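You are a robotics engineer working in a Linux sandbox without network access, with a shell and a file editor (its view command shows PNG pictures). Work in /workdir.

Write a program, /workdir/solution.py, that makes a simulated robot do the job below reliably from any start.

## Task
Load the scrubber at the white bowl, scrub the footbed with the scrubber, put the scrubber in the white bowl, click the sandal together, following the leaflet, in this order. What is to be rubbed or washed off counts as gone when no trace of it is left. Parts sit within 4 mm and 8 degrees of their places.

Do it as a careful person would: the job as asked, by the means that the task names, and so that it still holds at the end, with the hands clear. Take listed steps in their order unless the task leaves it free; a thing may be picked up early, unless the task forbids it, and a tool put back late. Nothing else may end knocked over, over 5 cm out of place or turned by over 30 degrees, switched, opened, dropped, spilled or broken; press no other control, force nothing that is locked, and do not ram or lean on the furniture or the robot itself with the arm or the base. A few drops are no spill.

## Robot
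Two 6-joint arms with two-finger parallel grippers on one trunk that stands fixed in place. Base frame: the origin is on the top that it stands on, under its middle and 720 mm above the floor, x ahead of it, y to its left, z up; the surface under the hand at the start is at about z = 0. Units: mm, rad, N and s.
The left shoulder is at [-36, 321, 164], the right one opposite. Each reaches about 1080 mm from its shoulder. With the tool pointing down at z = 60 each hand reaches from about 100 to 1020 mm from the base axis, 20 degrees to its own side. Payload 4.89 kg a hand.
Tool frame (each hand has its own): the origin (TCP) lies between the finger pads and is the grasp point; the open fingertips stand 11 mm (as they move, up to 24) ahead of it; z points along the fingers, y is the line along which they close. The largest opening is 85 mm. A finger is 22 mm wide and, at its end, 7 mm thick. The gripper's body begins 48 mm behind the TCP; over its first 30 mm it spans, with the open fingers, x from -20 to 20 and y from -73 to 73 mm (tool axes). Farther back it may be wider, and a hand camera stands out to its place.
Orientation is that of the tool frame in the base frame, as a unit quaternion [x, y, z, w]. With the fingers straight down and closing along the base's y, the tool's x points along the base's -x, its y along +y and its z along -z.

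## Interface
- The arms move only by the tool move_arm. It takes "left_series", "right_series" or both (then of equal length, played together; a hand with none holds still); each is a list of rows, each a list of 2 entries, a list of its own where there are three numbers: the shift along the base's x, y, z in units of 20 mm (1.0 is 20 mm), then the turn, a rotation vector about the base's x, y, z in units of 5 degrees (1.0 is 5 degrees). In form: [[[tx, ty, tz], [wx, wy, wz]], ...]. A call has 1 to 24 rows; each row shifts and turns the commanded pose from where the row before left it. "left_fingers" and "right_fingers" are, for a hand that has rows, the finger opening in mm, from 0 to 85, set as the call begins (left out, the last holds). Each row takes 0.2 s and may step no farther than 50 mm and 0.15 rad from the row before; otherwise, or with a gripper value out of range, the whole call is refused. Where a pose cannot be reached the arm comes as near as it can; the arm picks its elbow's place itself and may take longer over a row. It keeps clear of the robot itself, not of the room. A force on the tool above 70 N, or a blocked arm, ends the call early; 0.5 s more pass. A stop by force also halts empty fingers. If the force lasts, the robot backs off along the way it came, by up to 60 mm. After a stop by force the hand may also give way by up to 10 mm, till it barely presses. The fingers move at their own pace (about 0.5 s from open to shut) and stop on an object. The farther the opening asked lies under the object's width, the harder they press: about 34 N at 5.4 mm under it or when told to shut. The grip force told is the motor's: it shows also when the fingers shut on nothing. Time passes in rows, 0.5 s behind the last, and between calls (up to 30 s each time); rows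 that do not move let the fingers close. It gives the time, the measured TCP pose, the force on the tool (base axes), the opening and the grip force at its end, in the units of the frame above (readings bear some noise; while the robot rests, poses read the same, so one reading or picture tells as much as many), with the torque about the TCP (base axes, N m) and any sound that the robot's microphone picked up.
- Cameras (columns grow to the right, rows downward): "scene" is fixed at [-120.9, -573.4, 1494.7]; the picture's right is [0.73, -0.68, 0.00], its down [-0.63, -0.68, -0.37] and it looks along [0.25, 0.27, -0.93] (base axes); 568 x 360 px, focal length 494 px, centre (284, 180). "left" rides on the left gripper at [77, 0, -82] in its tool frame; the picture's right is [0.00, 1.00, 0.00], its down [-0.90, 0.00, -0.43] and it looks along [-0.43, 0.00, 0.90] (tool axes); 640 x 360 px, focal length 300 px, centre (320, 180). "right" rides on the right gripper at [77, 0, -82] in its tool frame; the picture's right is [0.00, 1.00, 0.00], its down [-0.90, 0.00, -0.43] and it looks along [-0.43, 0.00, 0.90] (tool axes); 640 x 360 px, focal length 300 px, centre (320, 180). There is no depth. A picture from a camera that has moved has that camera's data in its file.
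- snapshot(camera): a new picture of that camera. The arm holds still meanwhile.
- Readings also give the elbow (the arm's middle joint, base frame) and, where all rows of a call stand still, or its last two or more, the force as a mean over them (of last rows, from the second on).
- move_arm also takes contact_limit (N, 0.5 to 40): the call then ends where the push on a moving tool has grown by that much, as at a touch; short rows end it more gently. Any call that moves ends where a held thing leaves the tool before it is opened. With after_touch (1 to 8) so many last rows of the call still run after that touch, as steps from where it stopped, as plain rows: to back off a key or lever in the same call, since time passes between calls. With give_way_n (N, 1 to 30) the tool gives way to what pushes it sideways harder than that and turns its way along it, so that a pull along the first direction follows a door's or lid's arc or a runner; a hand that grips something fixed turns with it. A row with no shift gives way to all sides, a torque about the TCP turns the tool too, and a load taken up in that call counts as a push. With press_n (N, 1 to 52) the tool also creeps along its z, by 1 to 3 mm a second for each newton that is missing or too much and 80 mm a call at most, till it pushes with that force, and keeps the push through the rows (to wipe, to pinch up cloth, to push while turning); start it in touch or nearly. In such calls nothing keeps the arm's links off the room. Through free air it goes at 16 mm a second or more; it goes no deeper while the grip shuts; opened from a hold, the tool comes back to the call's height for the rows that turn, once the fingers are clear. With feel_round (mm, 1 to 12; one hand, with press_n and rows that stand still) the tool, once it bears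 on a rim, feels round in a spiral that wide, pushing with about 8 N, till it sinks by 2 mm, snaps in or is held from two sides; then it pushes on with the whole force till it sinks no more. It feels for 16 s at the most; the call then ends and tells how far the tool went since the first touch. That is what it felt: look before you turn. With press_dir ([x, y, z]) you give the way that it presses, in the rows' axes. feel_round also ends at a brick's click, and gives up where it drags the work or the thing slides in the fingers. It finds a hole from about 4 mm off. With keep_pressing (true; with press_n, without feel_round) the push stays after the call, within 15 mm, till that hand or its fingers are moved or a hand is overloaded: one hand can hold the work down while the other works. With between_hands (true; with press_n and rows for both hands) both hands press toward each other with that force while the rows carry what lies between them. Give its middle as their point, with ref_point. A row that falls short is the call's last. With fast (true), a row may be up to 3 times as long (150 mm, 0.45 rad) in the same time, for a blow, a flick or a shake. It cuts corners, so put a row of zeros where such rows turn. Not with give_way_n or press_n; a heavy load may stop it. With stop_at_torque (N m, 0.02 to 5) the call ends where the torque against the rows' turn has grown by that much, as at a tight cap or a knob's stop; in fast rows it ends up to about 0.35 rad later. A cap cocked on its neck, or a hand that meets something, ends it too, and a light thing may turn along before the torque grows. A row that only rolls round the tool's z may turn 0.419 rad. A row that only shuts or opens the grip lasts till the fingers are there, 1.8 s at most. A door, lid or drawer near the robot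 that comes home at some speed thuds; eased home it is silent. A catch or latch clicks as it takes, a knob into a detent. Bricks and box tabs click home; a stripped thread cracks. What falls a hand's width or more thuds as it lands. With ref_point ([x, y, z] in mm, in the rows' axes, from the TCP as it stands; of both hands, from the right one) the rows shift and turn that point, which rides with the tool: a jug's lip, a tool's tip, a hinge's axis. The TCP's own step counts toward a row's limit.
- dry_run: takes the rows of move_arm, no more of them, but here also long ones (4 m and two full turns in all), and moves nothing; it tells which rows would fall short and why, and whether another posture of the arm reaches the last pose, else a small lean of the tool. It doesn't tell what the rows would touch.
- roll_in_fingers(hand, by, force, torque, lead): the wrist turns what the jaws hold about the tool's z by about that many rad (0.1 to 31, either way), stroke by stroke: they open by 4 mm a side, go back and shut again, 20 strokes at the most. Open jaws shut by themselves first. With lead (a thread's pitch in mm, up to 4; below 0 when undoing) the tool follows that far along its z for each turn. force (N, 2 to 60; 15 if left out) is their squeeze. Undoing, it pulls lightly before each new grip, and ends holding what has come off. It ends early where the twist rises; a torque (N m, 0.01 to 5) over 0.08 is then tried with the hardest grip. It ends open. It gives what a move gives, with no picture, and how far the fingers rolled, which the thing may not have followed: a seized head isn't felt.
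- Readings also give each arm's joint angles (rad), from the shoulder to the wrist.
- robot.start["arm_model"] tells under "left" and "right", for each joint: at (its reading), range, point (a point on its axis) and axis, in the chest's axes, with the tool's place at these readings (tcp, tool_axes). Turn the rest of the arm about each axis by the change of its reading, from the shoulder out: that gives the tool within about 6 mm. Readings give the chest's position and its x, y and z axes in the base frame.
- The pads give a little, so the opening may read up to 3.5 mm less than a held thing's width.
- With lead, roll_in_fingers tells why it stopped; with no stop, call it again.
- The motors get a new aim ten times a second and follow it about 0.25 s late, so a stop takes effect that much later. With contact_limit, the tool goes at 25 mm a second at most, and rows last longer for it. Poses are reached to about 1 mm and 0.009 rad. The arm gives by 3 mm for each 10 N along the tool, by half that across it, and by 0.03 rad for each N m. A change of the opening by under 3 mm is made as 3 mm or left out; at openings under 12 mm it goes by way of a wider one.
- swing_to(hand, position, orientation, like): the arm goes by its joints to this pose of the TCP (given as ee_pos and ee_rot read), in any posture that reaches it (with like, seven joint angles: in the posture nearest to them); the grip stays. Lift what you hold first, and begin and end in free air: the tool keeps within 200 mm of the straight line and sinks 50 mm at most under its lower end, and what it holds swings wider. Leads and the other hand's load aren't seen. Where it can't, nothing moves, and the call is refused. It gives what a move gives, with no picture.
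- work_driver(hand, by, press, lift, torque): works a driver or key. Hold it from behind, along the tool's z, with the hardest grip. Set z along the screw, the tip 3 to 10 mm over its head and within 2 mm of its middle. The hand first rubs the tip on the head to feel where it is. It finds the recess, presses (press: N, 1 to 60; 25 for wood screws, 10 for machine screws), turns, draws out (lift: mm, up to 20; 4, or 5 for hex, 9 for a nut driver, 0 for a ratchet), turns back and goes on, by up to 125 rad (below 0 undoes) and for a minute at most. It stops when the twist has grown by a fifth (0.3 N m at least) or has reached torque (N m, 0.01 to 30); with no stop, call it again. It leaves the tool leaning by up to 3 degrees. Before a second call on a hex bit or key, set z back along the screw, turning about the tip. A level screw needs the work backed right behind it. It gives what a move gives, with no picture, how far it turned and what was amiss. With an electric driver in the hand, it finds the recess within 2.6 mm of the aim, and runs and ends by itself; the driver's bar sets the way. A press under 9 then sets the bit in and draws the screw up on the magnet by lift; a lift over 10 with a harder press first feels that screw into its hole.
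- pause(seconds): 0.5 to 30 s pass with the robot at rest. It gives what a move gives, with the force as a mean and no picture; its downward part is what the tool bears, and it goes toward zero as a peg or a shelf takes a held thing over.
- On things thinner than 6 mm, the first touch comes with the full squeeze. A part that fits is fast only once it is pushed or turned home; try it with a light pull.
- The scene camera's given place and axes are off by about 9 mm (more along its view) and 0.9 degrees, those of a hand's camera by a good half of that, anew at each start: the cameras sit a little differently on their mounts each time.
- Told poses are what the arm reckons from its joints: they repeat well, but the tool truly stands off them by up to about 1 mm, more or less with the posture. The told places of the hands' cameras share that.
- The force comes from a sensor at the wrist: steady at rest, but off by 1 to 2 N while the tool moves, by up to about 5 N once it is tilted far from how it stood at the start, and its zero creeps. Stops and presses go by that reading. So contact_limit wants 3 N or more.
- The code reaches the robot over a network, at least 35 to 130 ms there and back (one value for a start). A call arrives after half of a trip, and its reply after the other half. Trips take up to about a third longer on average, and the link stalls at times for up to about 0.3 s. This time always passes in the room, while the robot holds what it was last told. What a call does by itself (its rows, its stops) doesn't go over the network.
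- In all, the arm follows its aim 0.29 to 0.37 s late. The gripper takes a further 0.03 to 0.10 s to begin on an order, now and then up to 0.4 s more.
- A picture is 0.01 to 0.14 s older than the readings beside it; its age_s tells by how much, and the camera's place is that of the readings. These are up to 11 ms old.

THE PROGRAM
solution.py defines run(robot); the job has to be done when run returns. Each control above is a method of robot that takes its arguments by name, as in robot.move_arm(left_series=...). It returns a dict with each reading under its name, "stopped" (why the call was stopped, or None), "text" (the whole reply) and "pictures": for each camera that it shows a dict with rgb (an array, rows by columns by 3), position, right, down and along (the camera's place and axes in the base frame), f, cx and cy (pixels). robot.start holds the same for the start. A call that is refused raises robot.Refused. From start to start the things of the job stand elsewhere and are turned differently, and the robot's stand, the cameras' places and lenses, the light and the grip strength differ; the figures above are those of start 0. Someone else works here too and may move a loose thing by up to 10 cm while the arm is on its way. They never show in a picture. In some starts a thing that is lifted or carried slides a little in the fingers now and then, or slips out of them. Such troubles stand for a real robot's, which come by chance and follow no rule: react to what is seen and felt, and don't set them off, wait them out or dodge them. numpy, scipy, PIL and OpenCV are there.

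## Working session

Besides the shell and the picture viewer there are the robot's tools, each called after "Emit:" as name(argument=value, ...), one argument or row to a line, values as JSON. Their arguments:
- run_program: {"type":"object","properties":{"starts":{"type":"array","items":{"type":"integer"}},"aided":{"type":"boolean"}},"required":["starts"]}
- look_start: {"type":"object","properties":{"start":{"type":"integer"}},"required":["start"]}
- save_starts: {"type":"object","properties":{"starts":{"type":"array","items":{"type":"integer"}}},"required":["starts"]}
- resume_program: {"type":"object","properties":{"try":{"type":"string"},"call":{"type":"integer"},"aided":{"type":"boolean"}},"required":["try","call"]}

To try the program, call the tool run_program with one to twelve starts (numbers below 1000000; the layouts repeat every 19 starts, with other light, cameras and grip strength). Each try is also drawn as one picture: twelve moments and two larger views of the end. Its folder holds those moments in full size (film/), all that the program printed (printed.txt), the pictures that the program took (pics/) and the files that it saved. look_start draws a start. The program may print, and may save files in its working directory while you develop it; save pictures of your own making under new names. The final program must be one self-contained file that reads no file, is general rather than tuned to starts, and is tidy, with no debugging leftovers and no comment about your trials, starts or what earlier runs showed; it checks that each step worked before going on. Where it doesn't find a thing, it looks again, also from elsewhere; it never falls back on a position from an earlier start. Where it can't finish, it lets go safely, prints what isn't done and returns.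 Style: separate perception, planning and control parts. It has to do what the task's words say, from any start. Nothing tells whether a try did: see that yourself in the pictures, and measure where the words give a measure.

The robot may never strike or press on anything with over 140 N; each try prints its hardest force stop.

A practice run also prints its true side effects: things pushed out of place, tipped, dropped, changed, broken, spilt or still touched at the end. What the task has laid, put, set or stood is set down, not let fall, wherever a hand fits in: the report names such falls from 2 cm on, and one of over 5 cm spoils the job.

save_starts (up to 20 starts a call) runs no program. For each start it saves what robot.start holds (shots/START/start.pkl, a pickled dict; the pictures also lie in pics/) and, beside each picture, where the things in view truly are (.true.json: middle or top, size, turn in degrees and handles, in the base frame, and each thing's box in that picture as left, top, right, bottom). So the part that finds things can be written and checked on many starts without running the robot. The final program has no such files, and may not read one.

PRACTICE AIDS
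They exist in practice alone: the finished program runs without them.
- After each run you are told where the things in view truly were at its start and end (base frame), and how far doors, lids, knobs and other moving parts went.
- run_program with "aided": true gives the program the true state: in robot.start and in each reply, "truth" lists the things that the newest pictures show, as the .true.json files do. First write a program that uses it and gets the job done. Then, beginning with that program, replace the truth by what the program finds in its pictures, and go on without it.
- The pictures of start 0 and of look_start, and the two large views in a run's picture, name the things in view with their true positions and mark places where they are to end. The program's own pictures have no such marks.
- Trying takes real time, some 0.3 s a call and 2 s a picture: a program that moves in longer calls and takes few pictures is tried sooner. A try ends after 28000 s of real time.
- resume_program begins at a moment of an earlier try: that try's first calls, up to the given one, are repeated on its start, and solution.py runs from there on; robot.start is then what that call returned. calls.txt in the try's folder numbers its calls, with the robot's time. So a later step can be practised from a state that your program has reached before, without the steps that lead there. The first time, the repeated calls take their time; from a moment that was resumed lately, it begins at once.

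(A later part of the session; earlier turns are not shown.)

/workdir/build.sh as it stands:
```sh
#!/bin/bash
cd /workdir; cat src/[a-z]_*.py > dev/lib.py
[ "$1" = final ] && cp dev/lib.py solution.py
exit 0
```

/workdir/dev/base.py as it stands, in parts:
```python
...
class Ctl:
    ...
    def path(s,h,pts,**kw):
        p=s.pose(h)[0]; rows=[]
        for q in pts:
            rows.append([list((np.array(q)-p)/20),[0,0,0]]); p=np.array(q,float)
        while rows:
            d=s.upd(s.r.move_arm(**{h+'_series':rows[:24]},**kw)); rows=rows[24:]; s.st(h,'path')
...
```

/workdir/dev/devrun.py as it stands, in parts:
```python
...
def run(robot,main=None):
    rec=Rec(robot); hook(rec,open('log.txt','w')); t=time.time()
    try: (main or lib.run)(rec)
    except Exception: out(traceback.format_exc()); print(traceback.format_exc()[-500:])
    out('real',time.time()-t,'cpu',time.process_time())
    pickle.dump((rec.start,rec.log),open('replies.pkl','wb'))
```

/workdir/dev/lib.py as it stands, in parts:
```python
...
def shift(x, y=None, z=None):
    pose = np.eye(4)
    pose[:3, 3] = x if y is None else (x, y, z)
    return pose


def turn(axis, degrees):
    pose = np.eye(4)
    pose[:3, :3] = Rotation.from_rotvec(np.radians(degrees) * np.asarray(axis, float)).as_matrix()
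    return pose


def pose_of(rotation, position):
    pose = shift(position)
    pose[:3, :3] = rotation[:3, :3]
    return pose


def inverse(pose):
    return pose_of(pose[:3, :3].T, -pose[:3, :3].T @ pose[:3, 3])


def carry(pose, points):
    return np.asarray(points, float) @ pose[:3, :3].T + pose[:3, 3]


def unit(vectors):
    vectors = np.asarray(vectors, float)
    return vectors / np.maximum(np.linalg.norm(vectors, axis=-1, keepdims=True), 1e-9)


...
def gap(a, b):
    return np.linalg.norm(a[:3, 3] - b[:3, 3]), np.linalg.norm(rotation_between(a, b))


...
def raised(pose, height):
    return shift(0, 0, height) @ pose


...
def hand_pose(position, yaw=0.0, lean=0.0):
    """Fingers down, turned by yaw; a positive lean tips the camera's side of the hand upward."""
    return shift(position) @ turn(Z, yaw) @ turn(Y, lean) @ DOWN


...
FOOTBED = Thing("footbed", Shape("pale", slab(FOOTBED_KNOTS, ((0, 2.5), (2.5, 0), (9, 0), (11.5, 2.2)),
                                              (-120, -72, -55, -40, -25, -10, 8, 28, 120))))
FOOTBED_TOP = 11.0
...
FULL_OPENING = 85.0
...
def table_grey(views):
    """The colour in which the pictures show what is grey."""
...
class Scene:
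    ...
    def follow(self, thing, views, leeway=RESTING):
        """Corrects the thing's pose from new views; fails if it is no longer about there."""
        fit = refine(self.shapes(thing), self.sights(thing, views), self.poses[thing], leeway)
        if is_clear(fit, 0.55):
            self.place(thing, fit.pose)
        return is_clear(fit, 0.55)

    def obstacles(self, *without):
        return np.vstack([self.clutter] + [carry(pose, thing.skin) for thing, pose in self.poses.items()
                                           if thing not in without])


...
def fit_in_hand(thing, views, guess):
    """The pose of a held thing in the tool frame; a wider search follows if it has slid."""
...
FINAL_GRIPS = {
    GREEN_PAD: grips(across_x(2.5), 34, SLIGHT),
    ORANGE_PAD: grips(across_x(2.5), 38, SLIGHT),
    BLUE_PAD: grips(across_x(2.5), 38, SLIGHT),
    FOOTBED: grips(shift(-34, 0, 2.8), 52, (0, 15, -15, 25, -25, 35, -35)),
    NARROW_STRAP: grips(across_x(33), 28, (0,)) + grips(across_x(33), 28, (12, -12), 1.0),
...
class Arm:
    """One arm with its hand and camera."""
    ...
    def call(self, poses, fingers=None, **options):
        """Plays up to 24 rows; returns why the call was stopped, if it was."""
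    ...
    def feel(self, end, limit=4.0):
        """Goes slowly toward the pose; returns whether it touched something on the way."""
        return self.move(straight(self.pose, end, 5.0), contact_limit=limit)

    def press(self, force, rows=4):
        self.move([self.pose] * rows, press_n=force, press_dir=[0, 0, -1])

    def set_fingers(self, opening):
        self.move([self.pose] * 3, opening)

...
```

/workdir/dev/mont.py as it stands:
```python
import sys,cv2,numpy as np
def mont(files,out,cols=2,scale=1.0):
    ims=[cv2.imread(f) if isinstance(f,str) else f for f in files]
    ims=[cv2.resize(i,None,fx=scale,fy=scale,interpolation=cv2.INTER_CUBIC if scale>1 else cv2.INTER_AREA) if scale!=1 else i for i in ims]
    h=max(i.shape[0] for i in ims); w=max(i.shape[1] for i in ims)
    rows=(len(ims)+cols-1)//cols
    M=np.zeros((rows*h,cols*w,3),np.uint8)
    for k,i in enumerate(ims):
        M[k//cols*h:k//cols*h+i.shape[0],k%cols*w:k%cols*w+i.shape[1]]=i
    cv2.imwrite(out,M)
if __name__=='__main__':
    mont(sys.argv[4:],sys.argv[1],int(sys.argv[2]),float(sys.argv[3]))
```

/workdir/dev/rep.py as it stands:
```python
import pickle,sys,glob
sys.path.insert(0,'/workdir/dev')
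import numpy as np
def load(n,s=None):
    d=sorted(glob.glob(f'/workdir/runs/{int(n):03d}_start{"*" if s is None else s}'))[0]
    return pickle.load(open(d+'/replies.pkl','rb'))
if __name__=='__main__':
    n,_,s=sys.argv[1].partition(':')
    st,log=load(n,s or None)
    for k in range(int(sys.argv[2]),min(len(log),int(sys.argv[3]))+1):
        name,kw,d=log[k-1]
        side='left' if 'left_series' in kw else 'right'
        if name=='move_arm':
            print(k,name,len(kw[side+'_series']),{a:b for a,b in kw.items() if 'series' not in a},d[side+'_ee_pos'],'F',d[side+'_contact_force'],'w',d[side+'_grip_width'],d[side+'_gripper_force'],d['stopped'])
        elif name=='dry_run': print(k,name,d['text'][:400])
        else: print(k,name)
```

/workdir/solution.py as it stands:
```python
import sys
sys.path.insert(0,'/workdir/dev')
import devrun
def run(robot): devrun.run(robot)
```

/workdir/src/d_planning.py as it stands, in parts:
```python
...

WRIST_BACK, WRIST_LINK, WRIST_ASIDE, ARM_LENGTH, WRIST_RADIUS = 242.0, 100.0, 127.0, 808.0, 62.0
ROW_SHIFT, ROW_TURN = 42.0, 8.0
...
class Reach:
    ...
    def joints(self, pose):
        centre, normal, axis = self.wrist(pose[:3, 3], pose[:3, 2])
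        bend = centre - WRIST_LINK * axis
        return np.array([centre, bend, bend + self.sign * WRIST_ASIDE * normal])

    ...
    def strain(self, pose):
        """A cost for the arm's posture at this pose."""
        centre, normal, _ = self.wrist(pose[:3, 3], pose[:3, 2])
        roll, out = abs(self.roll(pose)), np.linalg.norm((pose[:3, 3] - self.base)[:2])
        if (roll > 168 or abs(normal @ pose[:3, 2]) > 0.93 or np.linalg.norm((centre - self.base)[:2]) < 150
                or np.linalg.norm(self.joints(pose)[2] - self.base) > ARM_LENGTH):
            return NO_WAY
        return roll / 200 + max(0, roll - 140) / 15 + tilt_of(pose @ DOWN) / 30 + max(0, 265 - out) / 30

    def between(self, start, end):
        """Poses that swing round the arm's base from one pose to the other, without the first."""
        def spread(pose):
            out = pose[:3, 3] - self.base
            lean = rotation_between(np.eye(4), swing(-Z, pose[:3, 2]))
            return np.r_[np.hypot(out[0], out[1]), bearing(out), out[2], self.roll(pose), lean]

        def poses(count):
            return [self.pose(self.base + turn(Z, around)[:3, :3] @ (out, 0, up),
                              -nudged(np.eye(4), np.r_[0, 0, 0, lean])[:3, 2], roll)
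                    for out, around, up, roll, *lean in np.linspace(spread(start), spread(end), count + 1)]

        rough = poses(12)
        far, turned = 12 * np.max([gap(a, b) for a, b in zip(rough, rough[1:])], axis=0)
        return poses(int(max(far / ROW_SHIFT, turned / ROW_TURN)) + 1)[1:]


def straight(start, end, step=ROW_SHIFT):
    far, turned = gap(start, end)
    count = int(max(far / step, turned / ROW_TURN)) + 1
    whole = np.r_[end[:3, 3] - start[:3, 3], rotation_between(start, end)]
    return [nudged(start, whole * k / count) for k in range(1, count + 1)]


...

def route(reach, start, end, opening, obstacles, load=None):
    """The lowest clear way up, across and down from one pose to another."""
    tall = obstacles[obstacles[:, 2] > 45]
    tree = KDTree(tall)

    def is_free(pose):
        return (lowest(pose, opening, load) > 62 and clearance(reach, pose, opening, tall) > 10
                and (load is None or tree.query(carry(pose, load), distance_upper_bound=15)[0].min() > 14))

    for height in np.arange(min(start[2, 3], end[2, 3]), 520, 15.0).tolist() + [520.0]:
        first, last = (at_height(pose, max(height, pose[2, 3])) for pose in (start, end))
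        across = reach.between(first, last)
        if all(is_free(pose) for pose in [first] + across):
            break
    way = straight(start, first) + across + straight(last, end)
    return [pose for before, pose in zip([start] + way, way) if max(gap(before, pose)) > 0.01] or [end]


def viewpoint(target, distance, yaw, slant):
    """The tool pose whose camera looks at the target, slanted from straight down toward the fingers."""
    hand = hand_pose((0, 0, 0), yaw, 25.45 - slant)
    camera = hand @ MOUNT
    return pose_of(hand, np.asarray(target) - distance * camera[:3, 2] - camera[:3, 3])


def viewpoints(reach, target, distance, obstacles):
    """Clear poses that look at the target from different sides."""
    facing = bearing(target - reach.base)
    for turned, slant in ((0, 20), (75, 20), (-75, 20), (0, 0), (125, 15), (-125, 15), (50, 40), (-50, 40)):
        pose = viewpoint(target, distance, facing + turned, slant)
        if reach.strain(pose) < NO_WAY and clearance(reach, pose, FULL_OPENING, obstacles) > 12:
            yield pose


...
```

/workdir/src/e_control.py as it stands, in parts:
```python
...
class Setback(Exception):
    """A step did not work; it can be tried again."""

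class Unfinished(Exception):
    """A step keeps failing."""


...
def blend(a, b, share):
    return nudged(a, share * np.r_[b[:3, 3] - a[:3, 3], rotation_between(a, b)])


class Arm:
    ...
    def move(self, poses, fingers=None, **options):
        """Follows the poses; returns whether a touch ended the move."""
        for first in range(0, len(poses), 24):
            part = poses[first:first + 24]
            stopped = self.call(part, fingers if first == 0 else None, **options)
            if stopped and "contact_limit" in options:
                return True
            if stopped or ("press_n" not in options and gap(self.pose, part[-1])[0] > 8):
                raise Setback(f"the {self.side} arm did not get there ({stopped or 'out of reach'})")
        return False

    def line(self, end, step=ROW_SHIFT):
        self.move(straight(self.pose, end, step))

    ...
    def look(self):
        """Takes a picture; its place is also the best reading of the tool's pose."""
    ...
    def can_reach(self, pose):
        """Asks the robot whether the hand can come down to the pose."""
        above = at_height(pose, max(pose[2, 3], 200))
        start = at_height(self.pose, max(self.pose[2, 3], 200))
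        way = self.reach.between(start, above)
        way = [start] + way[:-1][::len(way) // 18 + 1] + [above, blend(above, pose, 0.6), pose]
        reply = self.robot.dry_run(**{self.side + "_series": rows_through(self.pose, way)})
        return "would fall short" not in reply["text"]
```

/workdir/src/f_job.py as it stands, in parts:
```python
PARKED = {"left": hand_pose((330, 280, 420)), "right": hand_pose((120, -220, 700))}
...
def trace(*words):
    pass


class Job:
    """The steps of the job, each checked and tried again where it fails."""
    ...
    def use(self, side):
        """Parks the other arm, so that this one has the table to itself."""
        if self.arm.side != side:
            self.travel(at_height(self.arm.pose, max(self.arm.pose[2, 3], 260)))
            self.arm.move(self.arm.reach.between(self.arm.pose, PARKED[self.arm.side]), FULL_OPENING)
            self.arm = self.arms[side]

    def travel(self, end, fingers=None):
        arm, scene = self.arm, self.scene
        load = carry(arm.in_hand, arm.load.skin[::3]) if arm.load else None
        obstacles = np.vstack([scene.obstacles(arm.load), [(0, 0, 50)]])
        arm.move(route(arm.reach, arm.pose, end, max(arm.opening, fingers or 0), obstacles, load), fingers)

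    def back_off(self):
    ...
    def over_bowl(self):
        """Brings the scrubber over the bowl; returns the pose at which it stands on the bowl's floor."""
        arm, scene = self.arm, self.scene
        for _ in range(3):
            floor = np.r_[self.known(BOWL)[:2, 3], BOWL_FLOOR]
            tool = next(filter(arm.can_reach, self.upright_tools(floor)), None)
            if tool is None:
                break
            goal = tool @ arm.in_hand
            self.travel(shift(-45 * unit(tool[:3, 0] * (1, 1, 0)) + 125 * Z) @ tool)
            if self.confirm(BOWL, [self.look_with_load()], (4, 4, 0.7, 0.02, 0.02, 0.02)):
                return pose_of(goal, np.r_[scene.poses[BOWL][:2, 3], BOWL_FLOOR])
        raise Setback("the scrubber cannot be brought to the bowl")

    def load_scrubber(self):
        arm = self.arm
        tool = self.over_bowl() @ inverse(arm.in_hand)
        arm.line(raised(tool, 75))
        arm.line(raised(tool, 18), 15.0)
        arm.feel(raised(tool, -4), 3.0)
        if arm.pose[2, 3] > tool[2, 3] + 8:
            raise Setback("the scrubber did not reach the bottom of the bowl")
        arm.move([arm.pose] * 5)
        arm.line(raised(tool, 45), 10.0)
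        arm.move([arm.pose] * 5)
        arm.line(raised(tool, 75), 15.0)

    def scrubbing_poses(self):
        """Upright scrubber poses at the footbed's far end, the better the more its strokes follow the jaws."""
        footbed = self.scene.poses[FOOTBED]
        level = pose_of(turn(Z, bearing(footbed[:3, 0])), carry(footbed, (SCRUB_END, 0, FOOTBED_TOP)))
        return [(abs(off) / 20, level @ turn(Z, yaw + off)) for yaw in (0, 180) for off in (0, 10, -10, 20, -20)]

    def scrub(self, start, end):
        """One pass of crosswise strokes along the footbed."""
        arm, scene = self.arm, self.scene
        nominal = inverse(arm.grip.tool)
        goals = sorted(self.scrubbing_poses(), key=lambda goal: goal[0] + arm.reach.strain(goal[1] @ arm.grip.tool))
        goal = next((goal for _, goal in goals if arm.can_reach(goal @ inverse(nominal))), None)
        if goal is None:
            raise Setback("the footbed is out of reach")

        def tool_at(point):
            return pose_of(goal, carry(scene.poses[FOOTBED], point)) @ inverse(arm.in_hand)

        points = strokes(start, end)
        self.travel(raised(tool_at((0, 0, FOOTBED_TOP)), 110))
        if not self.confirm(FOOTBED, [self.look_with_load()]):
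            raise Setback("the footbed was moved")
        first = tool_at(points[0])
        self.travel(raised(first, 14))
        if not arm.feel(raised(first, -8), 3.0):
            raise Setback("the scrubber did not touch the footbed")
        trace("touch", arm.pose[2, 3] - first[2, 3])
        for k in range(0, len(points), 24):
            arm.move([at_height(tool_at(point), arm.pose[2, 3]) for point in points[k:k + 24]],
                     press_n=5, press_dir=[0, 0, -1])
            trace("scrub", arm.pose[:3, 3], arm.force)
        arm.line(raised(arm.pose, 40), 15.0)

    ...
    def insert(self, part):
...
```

View /workdir/v/a.png

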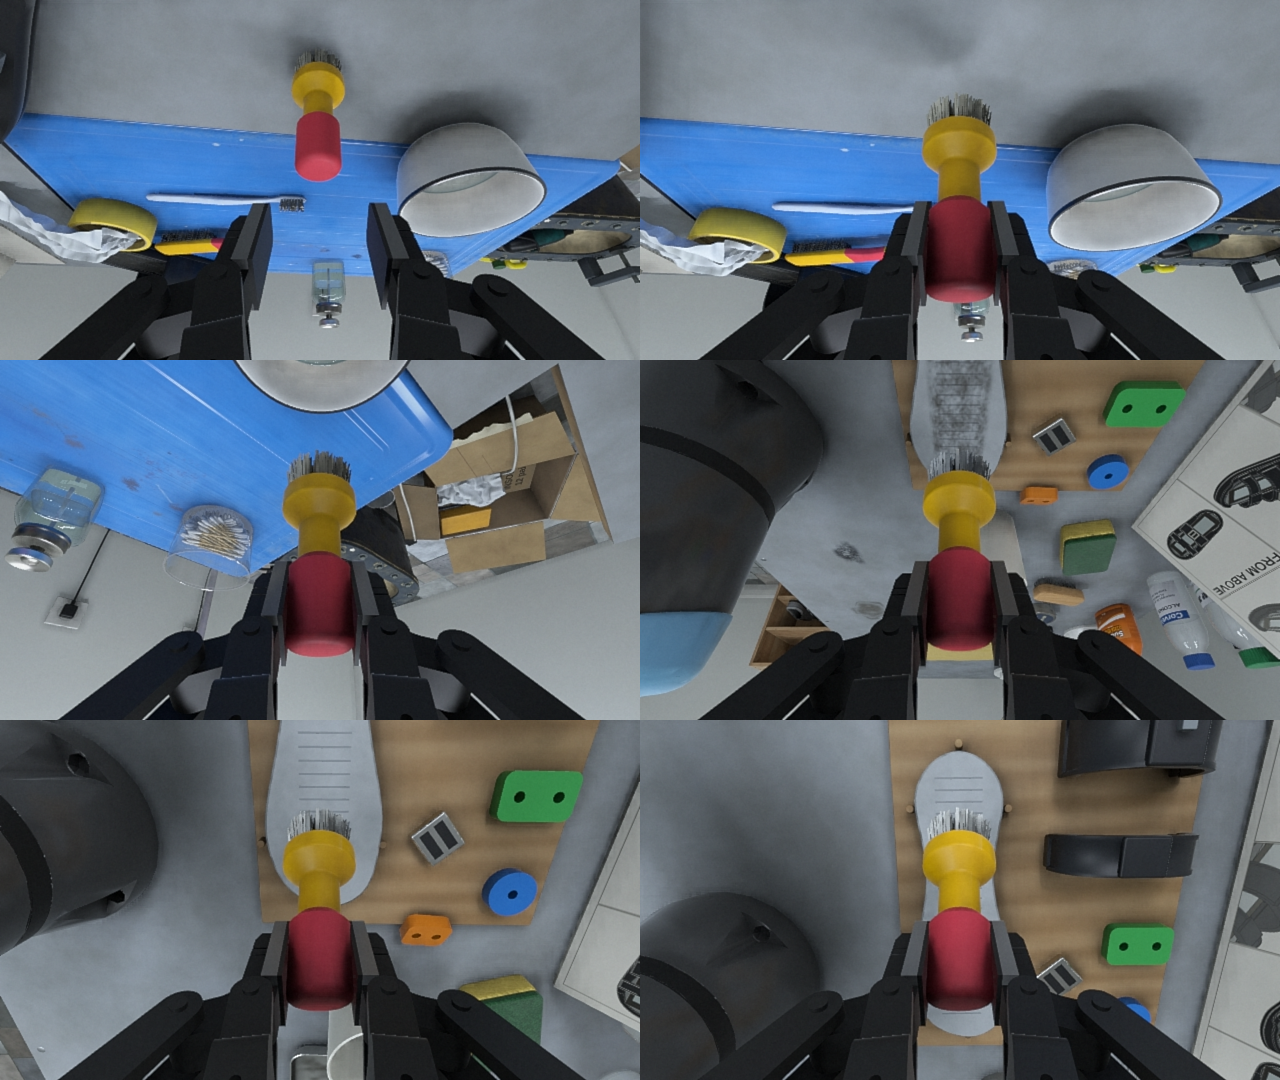

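```bash
cd /workdir; python3 - <<'E'
def sub(p,a,b):
    s=open(p).read(); assert s.count(a)==1,(p,a,s.count(a)); open(p,'w').write(s.replace(a,b))
P='src/d_planning.py'
sub(P,"242.0, 100.0, 127.0, 808.0, 62.0","242.0, 100.0, 127.0, 813.0, 62.0")
sub(P,"self.base) > ARM_LENGTH):","self.base) > ARM_LENGTH - 7):")
sub(P,'''    def between(self, start, end):''','''    def within(self, pose):
        """The pose, drawn toward the arm's base if the arm is too short for it."""
        for _ in range(5):
            out = self.joints(pose)[2] - self.base
            pose = shift(-max(0.0, np.linalg.norm(out) - ARM_LENGTH) * unit(out * (1, 1, 0))) @ pose
        return pose

    def between(self, start, end):''')
sub(P,"def route(reach, start, end, opening, obstacles, load=None):","def route(reach, start, end, opening, obstacles, load=None, least_height=0.0):")
sub(P,"np.arange(min(start[2, 3], end[2, 3]), 520, 15.0)","np.arange(max(least_height, min(start[2, 3], end[2, 3])), 520, 15.0)")
P='src/e_control.py'
sub(P,'''class Unfinished(Exception):''','''class OutOfReach(Setback):
    """The arm fell short of a pose."""


class Unfinished(Exception):''')
sub(P,'''        for first in range(0, len(poses), 24):
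            part''','''        poses = [self.reach.within(pose) for pose in poses]
        poses = [step for a, b in zip([self.pose] + poses, poses) for step in straight(a, b, ROW_SHIFT + 4)]
        for first in range(0, len(poses), 24):
            part''')
sub(P,'''            if stopped or ("press_n" not in options and gap(self.pose, part[-1])[0] > 8):
                raise Setback(f"the {self.side} arm did not get there ({stopped or 'out of reach'})")
''','''            if stopped:
                raise Setback(f"the {self.side} arm was stopped: {stopped}")
            if "press_n" not in options and max(gap(self.pose, part[-1])) > 6:
                raise OutOfReach(f"the {self.side} arm fell short")
''')
sub(P,'''        way = [start] + way[:-1][::len(way) // 18 + 1] + [above, blend(above, pose, 0.6), pose]
''','''        way = [start] + way[:-1][::len(way) // 18 + 1] + [above, blend(above, pose, 0.6)]
        way = [self.reach.within(step) for step in way] + [pose]
''')
P='src/f_job.py'
sub(P,'''            self.arm.move(self.arm.reach.between(self.arm.pose, PARKED[self.arm.side]), FULL_OPENING)
''','''            self.travel(PARKED[self.arm.side], None if self.arm.load else FULL_OPENING)
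''')
sub(P,'''        arm.move(route(arm.reach, arm.pose, end, max(arm.opening, fingers or 0), obstacles, load), fingers)
''','''        opening = max(arm.opening, fingers or 0)
        try:
            arm.move(route(arm.reach, arm.pose, end, opening, obstacles, load), fingers)
        except OutOfReach:
            arm.move(route(arm.reach, arm.pose, end, opening, obstacles, load, 330.0))
''')
sub(P,"self.travel(shift(-45 * unit(tool[:3, 0] * (1, 1, 0)) + 125 * Z) @ tool)","self.travel(stood_back(tool, 35, 85))")
sub(P,'''        arm.line(raised(tool, 75))
        arm.line(raised(tool, 18), 15.0)
''','''        arm.line(raised(tool, 70))
''')
sub(P,"self.travel(raised(tool_at((0, 0, FOOTBED_TOP)), 110))","self.travel(stood_back(tool_at((0, 0, FOOTBED_TOP)), 70, 100))")
sub(P,'''            footbed = self.scene.poses[FOOTBED]
            for x in (50, -50):
                self.travel(viewpoint(carry(footbed, (x, 0, FOOTBED_TOP)) + (0, -30, 0), 230, -90, 15))
                trace("dirt", self.arm.look())
''','''            self.use("right")
            middle = carry(self.scene.poses[FOOTBED], (0, 0, FOOTBED_TOP))
            for end in itertools.islice(filter(self.arm.can_reach, viewpoints(self.arm.reach, middle, 230, self.scene.obstacles())), 2):
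                self.travel(end)
                trace("dirt", self.scene.follow(FOOTBED, [self.arm.look()]))
            self.use("left")
''')
sub('src/d_planning.py','''def viewpoints(''','''def stood_back(tool, back, height):
    """The tool pose raised and moved toward its camera's side, for a view of what it is to work on."""
    return shift(back * unit(tool[:3, 0] * (1, 1, 0)) + height * Z) @ tool


def viewpoints(''')
sub('dev/devrun.py',"    try: (main or lib.run)(rec)\n","""    import cfg
    steps=lib.Job.steps
    lib.Job.steps=lambda self:[s for s in steps(self) if not any(w in s[0] for w in cfg.SKIP)]
    try: (main or lib.run)(rec)
""")
E
echo "SKIP=['scrub']" > dev/cfg.py; ./build.sh; python3 -c "
import sys; sys.path.insert(0,'dev'); import lib"
```

```text
(no output)
```

Emit:
run_program(
  starts=[3,4],
  aided=true,
)

```text
start 3: the program ran to its end; ended at 486 s after 356 calls; force stops 0; side effects: none; picture: runs/016_start3/film.png
truly, at the start (base frame, mm): scrubber middle [237.0, 172.0, 43.0], turned -71.0 degrees; footbed middle [267.0, -356.0, 22.0], turned -90.0 degrees; black sandal sole middle [221.0, -54.0, 15.0], turned -41.0 degrees; blue heel pad middle [422.0, -465.0, 14.0], turned -90.0 degrees; orange arch pad middle [359.0, -503.0, 13.0], turned -6.0 degrees; green ball pad middle [420.0, -390.0, 14.0], turned -90.0 degrees; wide strap middle [390.0, -235.0, 42.0], turned -90.0 degrees; narrow strap middle [390.0, -310.0, 33.0], turned -90.0 degrees; silver buckle middle [355.0, -422.0, 13.0], turned -49.0 degrees; green screw cap middle [620.0, -610.0, 165.0], turned -90.0 degrees; sandal leaflet middle [590.0, -390.0, 120.0], turned -90.0 degrees; cream brush cup middle [310.0, -570.0, 48.0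], turned -90.0 degrees; shoe soap bottle middle [620.0, -610.0, 85.0], turned -90.0 degrees; sponge middle [450.0, -610.0, 16.0]; blue screw cap middle [630.0, -720.0, 145.0], turned -90.0 degrees; white wipe middle [475.0, -91.0, 30.0], its own corners [[470.0, -13.0, 26.0], [408.0, -155.0, 2.0], [522.0, -179.0, 0.0], [494.0, -19.0, 24.0]], 58% lying open
truly, at the end (base frame, mm): scrubber middle [237.0, 172.0, 43.0], turned -71.0 degrees; white bowl middle [309.0, 303.0, 30.0], turned -98.0 degrees; footbed middle [225.0, -59.0, 28.0], turned -42.0 degrees; black sandal sole middle [224.0, -59.0, 15.0], turned -41.0 degrees; wide strap middle [390.0, -235.0, 42.0], turned -90.0 degrees; narrow strap middle [390.0, -310.0, 33.0], turned -90.0 degrees; silver buckle middle [355.0, -422.0, 13.0], turned -49.0 degrees; pale blue toothbrush middle [415.0, 91.0, 7.0], turned 95.0 degrees; white wipe middle [475.0, -91.0, 30.0], its own corners [[470.0, -13.0, 26.0], [408.0, -155.0, 2.0], [522.0, -179.0, 0.0], [494.0, -19.0, 24.0]], 58% lying open; yellow tape roll middle [480.0, -48.0, 15.0], turned -50.0 degrees; yellow hand brush middle [520.0, 62.0, 12.0], turned -73.0 degrees; sandal board middle [335.0, -355.0, 11.0], turned -90.0 degrees
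truly, parts that move: steel pump dish slides from 0 (shut) to 6 (open) mm: -0 at the start, -0 to -0 on the way, -0 at the end
Trying again: the left arm fell short
Trying again: the left arm fell short
Trying again: the left arm fell short
Trying again: the left arm fell short
Trying again: the left arm fell short
Trying again: the left arm fell short
Trying again: the left arm fell short
Not done: click the footbed in; click the narrow strap in; click the wide strap in; click the buckle in

start 4: the program ran to its end; ended at 440 s after 335 calls; force stops 0; side effects: none; picture: runs/016_start4/film.png
truly, at the start (base frame, mm): scrubber middle [239.0, 168.0, 43.0], turned -79.0 degrees; white bowl middle [357.0, 308.0, 30.0], turned 16.0 degrees; footbed middle [231.0, -344.0, 22.0], turned -98.0 degrees; bowl top [357.0, 308.0, 5.0], turned 16.0 degrees; black sandal sole middle [222.0, -37.0, 15.0], turned 79.0 degrees; blue heel pad middle [369.0, -475.0, 14.0], turned -98.0 degrees; orange arch pad middle [300.0, -480.0, 14.0], turned 32.0 degrees; green ball pad middle [378.0, -400.0, 14.0], turned -98.0 degrees; wide strap middle [370.0, -243.0, 42.0], turned -98.0 degrees; narrow strap middle [360.0, -317.0, 33.0], turned -98.0 degrees; silver buckle middle [319.0, -403.0, 13.0], turned 74.0 degrees; green screw cap middle [620.0, -610.0, 165.0], turned -90.0 degrees; blue screw cap middle [630.0, -720.0, 145.0], turned -90.0 degrees; shoe soap bottle middle [620.0, -610.0, 85.0], turned -90.0 degrees; stain remover spray trigger middle [620.0, -841.0, 180.0], turned to -0.0 degrees (shut 0.0, open 20.0); alcohol refill bottle middle [630.0, -720.0, 75.0], turned -90.0 degrees
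truly, at the end (base frame, mm): white bowl middle [357.0, 308.0, 30.0], turned 16.0 degrees; footbed middle [223.0, -36.0, 28.0], turned 79.0 degrees; black sandal sole middle [223.0, -35.0, 15.0], turned 79.0 degrees; wide strap middle [370.0, -243.0, 42.0], turned -98.0 degrees; narrow strap middle [360.0, -317.0, 33.0], turned -98.0 degrees; silver buckle middle [319.0, -403.0, 13.0], turned 74.0 degrees; white wipe middle [475.0, -91.0, 30.0], its own corners [[470.0, -13.0, 26.0], [408.0, -155.0, 2.0], [522.0, -179.0, 0.0], [494.0, -19.0, 24.0]], 58% lying open; yellow tape roll middle [480.0, -48.0, 15.0], turned -50.0 degrees; pale blue toothbrush middle [415.0, 91.0, 7.0], turned 95.0 degrees; sandal board middle [299.0, -354.0, 11.0], turned -98.0 degrees; yellow hand brush middle [520.0, 62.0, 12.0], turned -73.0 degrees; black left sandal middle [642.0, -18.0, 40.0], turned 45.0 degrees
truly, parts that move: stain remover spray trigger turns from 0 (shut) to 20 (open) degrees: -0 at the start, -0 to -0 on the way, -0 at the end; steel pump dish slides from 0 (shut) to 6 (open) mm: -0 at the start, -0 to -0 on the way, -0 at the end
Trying again: the left arm fell short
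Trying again: the left arm fell short
Trying again: the left arm fell short
Trying again: the left arm fell short
Trying again: the left arm fell short
Trying again: the left arm fell short
Trying again: the left arm fell short
Not done: click the footbed in; click the narrow strap in; click the wide strap in; click the buckle in
```

```bash
cd /workdir; tail -n +13 runs/016_start3/log.txt | grep -v "force on the tool changed\|follow sole" | cut -c1-170 | head -75
```

```text
 53/14  follow green pad True [sup 0.99 n112 (420.3 -390.0 8.9 | 0.1 -0.2 90.0)] moved 0.5 0.3
 56/14  grip green pad 32.9 16.4 [0.1, 0.2, 0.3]
 60/15  in hand green pad [sup 0.90 n100 (-0.8 -0.1 27.6 | -177.7 0.8 -89.9)] (0.3 0.0 25.6 | -180.0 0.1 -90.0)
 63/16  in hand green pad [sup 0.96 n100 (-0.2 -0.2 27.1 | -178.9 1.2 -89.9)] (-0.8 -0.1 27.6 | -177.7 0.8 -89.9)
 66/17  in hand green pad [sup 0.95 n100 (-0.1 -0.2 27.1 | -179.0 1.0 -90.0)] (-0.2 -0.2 27.1 | -178.9 1.2 -89.9)
 66/17  sole (221.5 -53.2 -0.3 | -0.0 -0.0 -40.8) (221.8 -52.6 -0.6 | -0.0 -0.0 -40.9)
 69/18  in hand green pad [sup 0.82 n102 (-0.1 -0.0 31.4 | -178.4 0.0 -90.1)] (-0.1 -0.2 27.1 | -179.0 1.0 -90.0)
 69/18  sole near True (221.8 -52.6 -0.6 | -0.0 -0.0 -40.9) (221.8 -52.6 -0.5 | -0.0 -0.0 -40.8)
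 71/18  felt [0.6, -0.0, 0.5] [0.5, 0.8, 0.7] False
 72/18  pressed [0.7, 0.1, 0.4] [-1.1, -0.7, 5.7] False
 78/19  after view
 78/19  PRINT Done: click the green pad in
 83/20  follow orange pad True [sup 1.00 n87 (359.2 -500.1 9.0 | 28.0 2.8 -6.3)] moved 0.6 0.6
 86/20  grip orange pad 36.9 15.2 [0.5, 0.4, 2.4]
 90/21  in hand orange pad [sup 0.69 n97 (-8.0 0.1 31.5 | 136.2 0.3 89.7)] (-6.6 0.0 29.0 | 134.9 -0.0 90.1)
 94/22  in hand orange pad [sup 0.87 n94 (-7.5 0.0 30.5 | 135.7 0.2 89.6)] (-8.0 0.1 31.5 | 136.2 0.3 89.7)
 96/22  set down orange pad -0.3 [-0.6, 1.0, 2.7]
104/23  follow orange pad True [sup 1.00 n93 (425.9 -395.2 8.3 | -0.1 0.0 -0.4)] moved 0.6 0.4
107/23  grip orange pad 36.9 15.7 [0.7, 0.8, 0.9]
111/24  in hand orange pad [sup 0.85 n91 (-0.4 -0.0 26.2 | -178.9 0.2 -90.2)] (0.1 0.0 25.1 | 180.0 0.1 -90.0)
114/25  in hand orange pad [sup 0.98 n91 (-0.1 -0.1 26.1 | -179.9 0.3 -90.1)] (-0.4 -0.0 26.2 | -178.9 0.2 -90.2)
117/26  in hand orange pad [sup 0.89 n91 (-0.4 0.0 26.4 | -179.8 -0.0 -90.5)] (-0.1 -0.1 26.1 | -179.9 0.3 -90.1)
117/26  sole (221.8 -52.6 -0.5 | -0.0 -0.0 -40.8) (221.9 -52.8 -0.2 | -0.0 -0.0 -40.8)
120/27  in hand orange pad [sup 0.75 n91 (-0.3 -0.0 26.1 | -178.8 0.1 -90.3)] (-0.4 0.0 26.4 | -179.8 -0.0 -90.5)
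120/27  sole near True (221.9 -52.8 -0.2 | -0.0 -0.0 -40.8) (221.8 -52.7 -0.2 | -0.0 -0.0 -40.8)
122/27  felt [-0.1, 0.2, -0.3] [0.8, 0.8, 0.7] False
123/27  pressed [-0.0, 0.3, -0.4] [-1.0, -1.2, 8.7] False
129/28  after view
129/28  PRINT Done: click the orange pad in
134/29  follow blue pad True [sup 0.90 n78 (422.4 -465.0 8.9 | -0.5 -0.4 -0.9)] moved 0.4 0.3
137/29  grip blue pad 36.9 15.7 [1.0, 0.7, 0.7]
141/30  in hand blue pad [sup 0.98 n84 (-1.2 0.0 27.5 | -179.2 -0.3 -89.7)] (-0.2 0.0 25.4 | 180.0 0.0 -90.0)
144/31  in hand blue pad [sup 1.00 n84 (-1.2 -0.0 27.4 | -179.1 -0.4 -89.4)] (-1.2 0.0 27.5 | -179.2 -0.3 -89.7)
147/32  in hand blue pad [sup 0.94 n82 (-1.0 0.0 27.3 | -179.7 -0.3 -89.1)] (-1.2 -0.0 27.4 | -179.1 -0.4 -89.4)
147/32  sole (221.8 -52.7 -0.2 | -0.0 -0.0 -40.8) (221.9 -52.7 -0.6 | -0.0 -0.0 -40.7)
150/33  in hand blue pad [sup 0.87 n84 (-0.9 0.0 27.0 | -178.9 -0.3 -89.1)] (-1.0 0.0 27.3 | -179.7 -0.3 -89.1)
150/33  sole near True (221.9 -52.7 -0.6 | -0.0 -0.0 -40.7) (221.9 -52.6 -0.5 | -0.0 -0.0 -40.8)
152/33  felt [-0.3, -0.1, -0.3] [0.8, 0.5, 0.2] False
153/33  pressed [-0.2, -0.0, -0.3] [0.0, -1.2, 5.6] False
159/34  after view
159/34  PRINT Done: click the blue pad in
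166/35  follow footbed True [sup 0.98 n264 (266.9 -355.1 15.4 | 0.8 -0.4 -90.1)] moved 1.5 1.1
169/35  grip footbed 49.6 10.4 [-0.3, 0.5, 3.0]
173/36  in hand footbed [sup 0.79 n149 (-33.6 -0.3 23.7 | 179.7 8.8 -179.8)] (-33.9 0.0 23.5 | -180.0 -0.1 -180.0)
176/37  in hand footbed [sup 0.46 n150 (-33.7 -0.6 23.6 | 179.6 9.7 -179.9)] (-33.6 -0.3 23.7 | 179.7 8.8 -179.8)
179/38  in hand footbed [sup 0.46 n147 (-33.3 0.6 23.9 | -179.5 8.6 179.6)] (-33.7 -0.6 23.6 | 179.6 9.7 -179.9)
179/38  sole (221.9 -52.6 -0.5 | -0.0 -0.0 -40.8) (219.8 -52.4 -1.1 | -0.0 -0.0 -40.7)
182/39  in hand footbed [sup 0.80 n148 (-33.7 -0.0 23.0 | -179.5 8.8 -180.0)] (-33.3 0.6 23.9 | -179.5 8.6 179.6)
182/39  sole near True (219.8 -52.4 -1.1 | -0.0 -0.0 -40.7) (219.8 -52.3 -1.0 | -0.0 -0.0 -40.8)
184/39  felt [0.0, 0.1, -1.5] [-0.4, -0.2, 0.8] False
185/39  pressed [0.3, -0.7, -4.8] [-1.9, 4.7, 23.9] False
188/39  PRINT Trying again: the left arm fell short
193/40  follow footbed True [sup 0.99 n267 (220.6 -53.2 21.6 | 0.3 -0.2 -41.1)] moved 1.3 0.5
196/40  grip footbed 49.6 11.3 [-0.6, 0.2, 3.4]
200/41  in hand footbed [sup 0.78 n149 (-34.0 -0.1 24.0 | -179.9 8.7 -179.9)] (-34.1 0.0 23.3 | 180.0 -0.1 -179.8)
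203/42  in hand footbed [sup 0.46 n151 (-33.9 -0.2 24.1 | -179.9 9.9 179.9)] (-34.0 -0.1 24.0 | -179.9 8.7 -179.9)
206/43  in hand footbed [sup 0.48 n147 (-33.3 1.2 24.6 | -178.9 8.6 179.1)] (-33.9 -0.2 24.1 | -179.9 9.9 179.9)
206/43  sole (219.8 -52.3 -1.0 | -0.0 -0.0 -40.8) (219.9 -52.4 -0.8 | -0.0 -0.0 -40.7)
209/44  in hand footbed [sup 0.79 n150 (-33.7 0.4 23.2 | -178.7 9.2 179.8)] (-33.3 1.2 24.6 | -178.9 8.6 179.1)
209/44  sole near True (219.9 -52.4 -0.8 | -0.0 -0.0 -40.7) (219.8 -52.4 -0.8 | -0.0 -0.0 -40.8)
211/44  felt [-0.3, -0.1, -1.6] [-0.2, -0.2, 0.8] False
212/44  pressed [-0.0, -0.3, -5.2] [-5.3, 4.8, 23.0] False
215/44  PRINT Trying again: the left arm fell short
220/45  follow footbed True [sup 0.99 n264 (220.6 -53.4 21.9 | 0.3 -0.2 -41.2)] moved 1.5 0.6
223/45  grip footbed 49.2 12.5 [-1.4, 0.4, 3.4]
227/46  in hand footbed [sup 0.75 n150 (-33.9 -0.1 24.8 | -180.0 9.0 -180.0)] (-34.1 0.0 23.5 | -180.0 -0.0 -180.0)
230/47  in hand footbed [sup 0.47 n153 (-33.8 0.1 24.5 | 180.0 10.7 179.5)] (-33.9 -0.1 24.8 | -180.0 9.0 -180.0)
233/48  in hand footbed [sup 0.45 n148 (-33.3 1.6 25.9 | -179.1 8.7 178.9)] (-33.8 0.1 24.5 | 180.0 10.7 179.5)
233/48  sole (219.8 -52.4 -0.8 | -0.0 -0.0 -40.8) (219.8 -52.4 -0.7 | -0.0 -0.0 -40.7)
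236/49  in hand footbed [sup 0.78 n151 (-33.7 0.4 24.5 | -178.9 9.1 179.7)] (-33.3 1.6 25.9 | -179.1 8.7 178.9)
236/49  sole near True (219.8 -52.4 -0.7 | -0.0 -0.0 -40.7) (219.7 -52.4 -0.7 | -0.0 -0.0 -40.7)
238/49  felt [-0.1, -0.1, -2.5] [-0.3, 0.3, 0.7] False
239/49  pressed [0.3, 0.1, -6.3] [-4.2, 5.1, 23.7] False
242/49  PRINT Trying again: the left arm fell short
247/50  follow footbed True [sup 1.00 n265 (220.5 -53.5 22.0 | 0.3 -0.2 -41.2)] moved 1.6 0.6
```

```bash
cd /workdir; python3 dev/rep.py 16:3 182 190; python3 - <<'E'
import sys; sys.path.insert(0,'dev')
import rep
st,log=rep.load(16,3)
for k in (185,186,188): print(k,[l for l in log[k-1][2]['text'].split('\n') if not l.startswith(('right','left_','chest','clock'))],log[k-1][1]['left_series'][:2],log[k-1][2]['left_ee_rot'],log[k-1][2]['left_moment'])
from mont import mont
ims=[list(d['pictures'].values())[0]['rgb'][...,::-1] for n,k,d in log if n=='snapshot']
mont([ims[k] for k in (18,34,36,39)],'v/a.png',2,1.0)
E
```

```text
182 snapshot
183 move_arm 3 {} [197.5, -33.8, 60.9] F [-0.4, 0.1, 0.2] w 49.2 10.2 None
184 move_arm 3 {'contact_limit': 4.0} [197.4, -33.5, 47.7] F [-0.4, -0.2, 0.8] w 49.6 10.6 stopped in row 3 (left hand): the force on the tool changed by as much as was asked; the commanded pose now lies on the row's line, as far along as the tool got
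185 move_arm 8 {'press_n': 25, 'press_dir': [0, 0, -1]} [197.7, -34.3, 44.4] F [-1.9, 4.7, 23.9] w 50.0 13.3 None
186 move_arm 1 {'contact_limit': 4.0} [197.7, -34.3, 44.4] F [-2.5, 4.6, 24.7] w 50.0 13.5 None
187 move_arm 3 {'left_fingers': 61.0} [197.8, -34.1, 44.6] F [0.1, 0.0, 0.2] w 60.8 0.0 None
188 move_arm 2 {} [197.1, -34.1, 50.3] F [-0.4, 0.1, -0.2] w 60.8 0.1 None
189 move_arm 2 {} [197.4, -34.3, 95.9] F [0.1, 0.1, -0.3] w 60.8 0.0 None
190 dry_run every row is in reach
185 ["left joints allow a turn about the tool's z of: [3.316, -2.793]"] [[[0.0, 0.0, 0.0], [0.0, 0.0, 0.0]], [[0.0, 0.0, 0.0], [0.0, 0.0, 0.0]]] [0.347, 0.935, 0.025, -0.069] [-0.03, -0.13, 0.1]
186 ["left joints allow a turn about the tool's z of: [3.316, -2.793]"] [[[0.0, 0.0, 0.0004999999999999005], [0.0, 0.0, 0.0]]] [0.347, 0.935, 0.025, -0.069] [0.28, -0.46, -0.07]
188 ["left joints allow a turn about the tool's z of: [3.316, -2.793]"] [[[0.0, 0.0, 0.375], [0.0, 0.0, 0.0]], [[0.0, 0.0, 0.375], [0.0, 0.0, 0.0]]] [0.351, 0.933, 0.022, -0.074] [-0.01, -0.05, 0.0]
```

View /workdir/v/a.png

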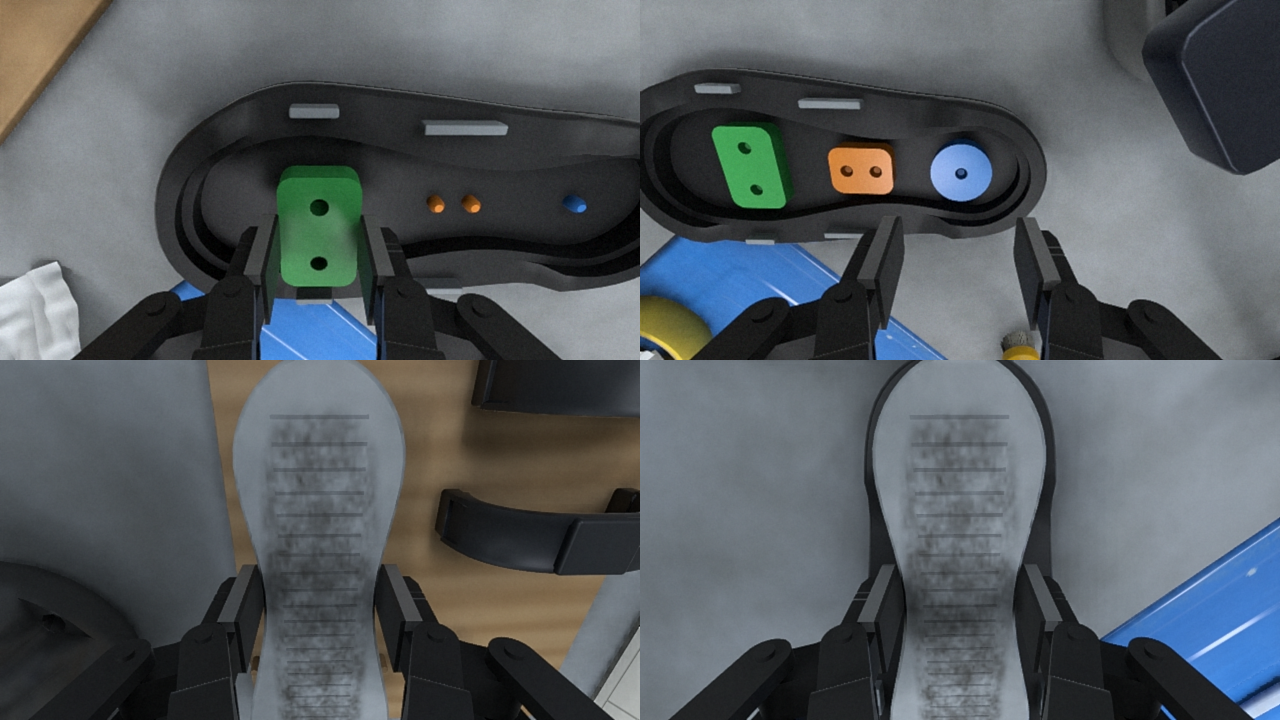

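```bash
cd /workdir; grep -n "left_fingers\": 61\|left_fingers': 61\|61.0" runs/016_start3/calls.txt | head -3 | cut -c1-200; sed -n '200,222p' runs/016_start3/calls.txt | cut -c1-110; cat > dev/x1.py <<'E'
import lib; from lib import *
def main(robot):
    T=lib.trace
    a=Arm(robot,'left')
    fb=shift(220.5,-53.4,22)@turn(Z,-41)
    a.line(raised(a.pose,20)); a.set_fingers(0); a.set_fingers(0)
    R=hand_pose((0,0,0),-41)
    for x in (0,70,-70):
        p=pose_of(R,carry(fb,(x,0,11+24)))
        a.line(raised(p,12)); a.line(raised(p,8)); a.feel(raised(p,-5)); T('felt',x,a.pose[2,3]-p[2,3])
        for f in (15,30,45):
            a.press(f,6); T('press',f,a.pose[2,3]-p[2,3],a.force,a.snapped)
        a.call(straight(a.pose,raised(a.pose,30),10))
    a.line(raised(a.pose,40)); a.set_fingers(62)
    g=fb@FINAL_GRIPS[FOOTBED][0].tool
    a.line(raised(g,30)); a.feel(g); a.set_fingers(0); a.set_fingers(0); T('grip',a.opening,a.squeeze,a.force)
    for k in range(5):
        a.call([raised(a.pose,1.5)]*3); T('pull',a.pose[2,3]-g[2,3],a.force,a.opening)
    a.call(straight(a.pose,raised(a.pose,40),10)); a.move([a.pose]*10)
    v=a.look(); a.camera.grey=table_grey([v]); T(fit_in_hand(FOOTBED,[v],inverse(FINAL_GRIPS[FOOTBED][0].tool)),a.opening,a.squeeze)
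E
cat > solution.py <<'E'
import sys
sys.path.insert(0,'/workdir/dev')
import devrun,x1
def run(robot): devrun.run(robot,x1.main)
E
```

```text
200 295.4 s snapshot
201 296.9 s move_arm
202 297.9 s move_arm
203 298.0 s snapshot
204 299.7 s move_arm
205 300.7 s move_arm
206 300.9 s snapshot
207 302.7 s move_arm
208 303.6 s move_arm
209 303.8 s snapshot
210 305.6 s move_arm
211 307.2 s move_arm
212 309.6 s move_arm
213 310.6 s move_arm
214 313.1 s move_arm
215 314.3 s move_arm
216 315.5 s move_arm
217 317.2 s dry_run
218 318.4 s move_arm
219 319.4 s move_arm
220 319.6 s snapshot
221 320.6 s move_arm
222 323.2 s move_arm
```

Emit:
resume_program(
  try="016_start3",
  call=216,
)

```text
start 3: the program ran to its end; ended at 376 s after 39 calls; force stops 0; side effects: sandal footbed is still touched; picture: runs/017_start3/film.png
truly, at the start (base frame, mm): scrubber middle [237.0, 172.0, 43.0], turned -71.0 degrees; footbed middle [267.0, -356.0, 22.0], turned -90.0 degrees; black sandal sole middle [221.0, -54.0, 15.0], turned -41.0 degrees; blue heel pad middle [422.0, -465.0, 14.0], turned -90.0 degrees; orange arch pad middle [359.0, -503.0, 13.0], turned -6.0 degrees; green ball pad middle [420.0, -390.0, 14.0], turned -90.0 degrees; wide strap middle [390.0, -235.0, 42.0], turned -90.0 degrees; narrow strap middle [390.0, -310.0, 33.0], turned -90.0 degrees; silver buckle middle [355.0, -422.0, 13.0], turned -49.0 degrees; green screw cap middle [620.0, -610.0, 165.0], turned -90.0 degrees; sandal leaflet middle [590.0, -390.0, 120.0], turned -90.0 degrees; cream brush cup middle [310.0, -570.0, 48.0], turned -90.0 degrees; shoe soap bottle middle [620.0, -610.0, 85.0], turned -90.0 degrees; sponge middle [450.0, -610.0, 16.0]; blue screw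 cap middle [630.0, -720.0, 145.0], turned -90.0 degrees; white wipe middle [475.0, -91.0, 30.0], its own corners [[470.0, -13.0, 26.0], [408.0, -155.0, 2.0], [522.0, -179.0, 0.0], [494.0, -19.0, 24.0]], 58% lying open
truly, at the end (base frame, mm): white bowl middle [309.0, 303.0, 30.0], turned -98.0 degrees; footbed middle [222.0, -54.0, 74.0], turned -41.0 degrees; black sandal sole middle [221.0, -54.0, 15.0], turned -41.0 degrees; blue heel pad middle [163.0, -4.0, 16.0], turned -9.0 degrees; orange arch pad middle [210.0, -45.0, 16.0], turned -41.0 degrees; green ball pad middle [262.0, -89.0, 16.0], turned -41.0 degrees; wide strap middle [390.0, -235.0, 42.0], turned -90.0 degrees; narrow strap middle [390.0, -310.0, 33.0], turned -90.0 degrees; silver buckle middle [355.0, -422.0, 13.0], turned -49.0 degrees; pale blue toothbrush middle [415.0, 91.0, 7.0], turned 95.0 degrees; white wipe middle [475.0, -91.0, 30.0], its own corners [[470.0, -13.0, 26.0], [408.0, -155.0, 2.0], [522.0, -179.0, 0.0], [494.0, -19.0, 24.0]], 58% lying open; yellow tape roll middle [480.0, -48.0, 15.0], turned -50.0 degrees; yellow hand brush middle [520.0, 62.0, 12.0], turned -73.0 degrees; sandal board middle [335.0, -355.0, 11.0], turned -90.0 degrees
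truly, parts that move: steel pump dish slides from 0 (shut) to 6 (open) mm: -0 at the start, -0 to -0 on the way, -0 at the end
```

```bash
cd /workdir; cat runs/017*/log.txt | cut -c1-150
```

```text
  6/-1     ~ ['stopped in row 3 (left hand): the force on the tool changed by as much as was asked; the commanded pose now li']
  6/-1  felt 0 -0.6
  7/-1  press 15 -1.8 [-2.5, 3.6, 16.2] False
  8/-1  press 30 -2.1 [-4.5, 6.8, 29.8] False
  9/-1  press 45 -2.2 [-6.6, 10.7, 45.4] False
 13/-1     ~ ['stopped in row 3 (left hand): the force on the tool changed by as much as was asked; the commanded pose now li']
 13/-1  felt 70 -0.6
 14/-1  press 15 -1.8 [-3.0, 3.7, 16.5] False
 15/-1  press 30 -2.1 [-5.0, 7.4, 30.7] False
 16/-1  press 45 -2.3 [-7.6, 10.9, 44.6] False
 20/-1     ~ ['stopped in row 3 (left hand): the force on the tool changed by as much as was asked; the commanded pose now li']
 20/-1  felt -70 -0.4
 21/-1  press 15 -1.6 [-2.1, 3.4, 14.3] False
 22/-1  press 30 -2.0 [-4.4, 7.4, 30.9] False
 23/-1  press 45 -2.4 [-6.7, 11.1, 47.1] False
 30/-1  grip 46.7 31.1 [-0.5, 0.6, 4.1]
 31/-1  pull 1.9 [-0.4, 0.3, 0.3] 46.7
 32/-1  pull 3.1 [-0.2, 0.1, -0.4] 46.7
 33/-1  pull 4.4 [-0.2, 0.2, -0.6] 46.7
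 34/-1  pull 5.9 [-0.5, 0.2, -0.7] 46.7
 35/-1  pull 7.3 [-0.3, 0.1, -0.8] 46.7
 39/0   [sup 0.62 n172 (-29.9 0.0 33.1 | -179.9 10.0 179.9)] 46.7 30.7
 39/0   real 129.7 cpu 2.0
```

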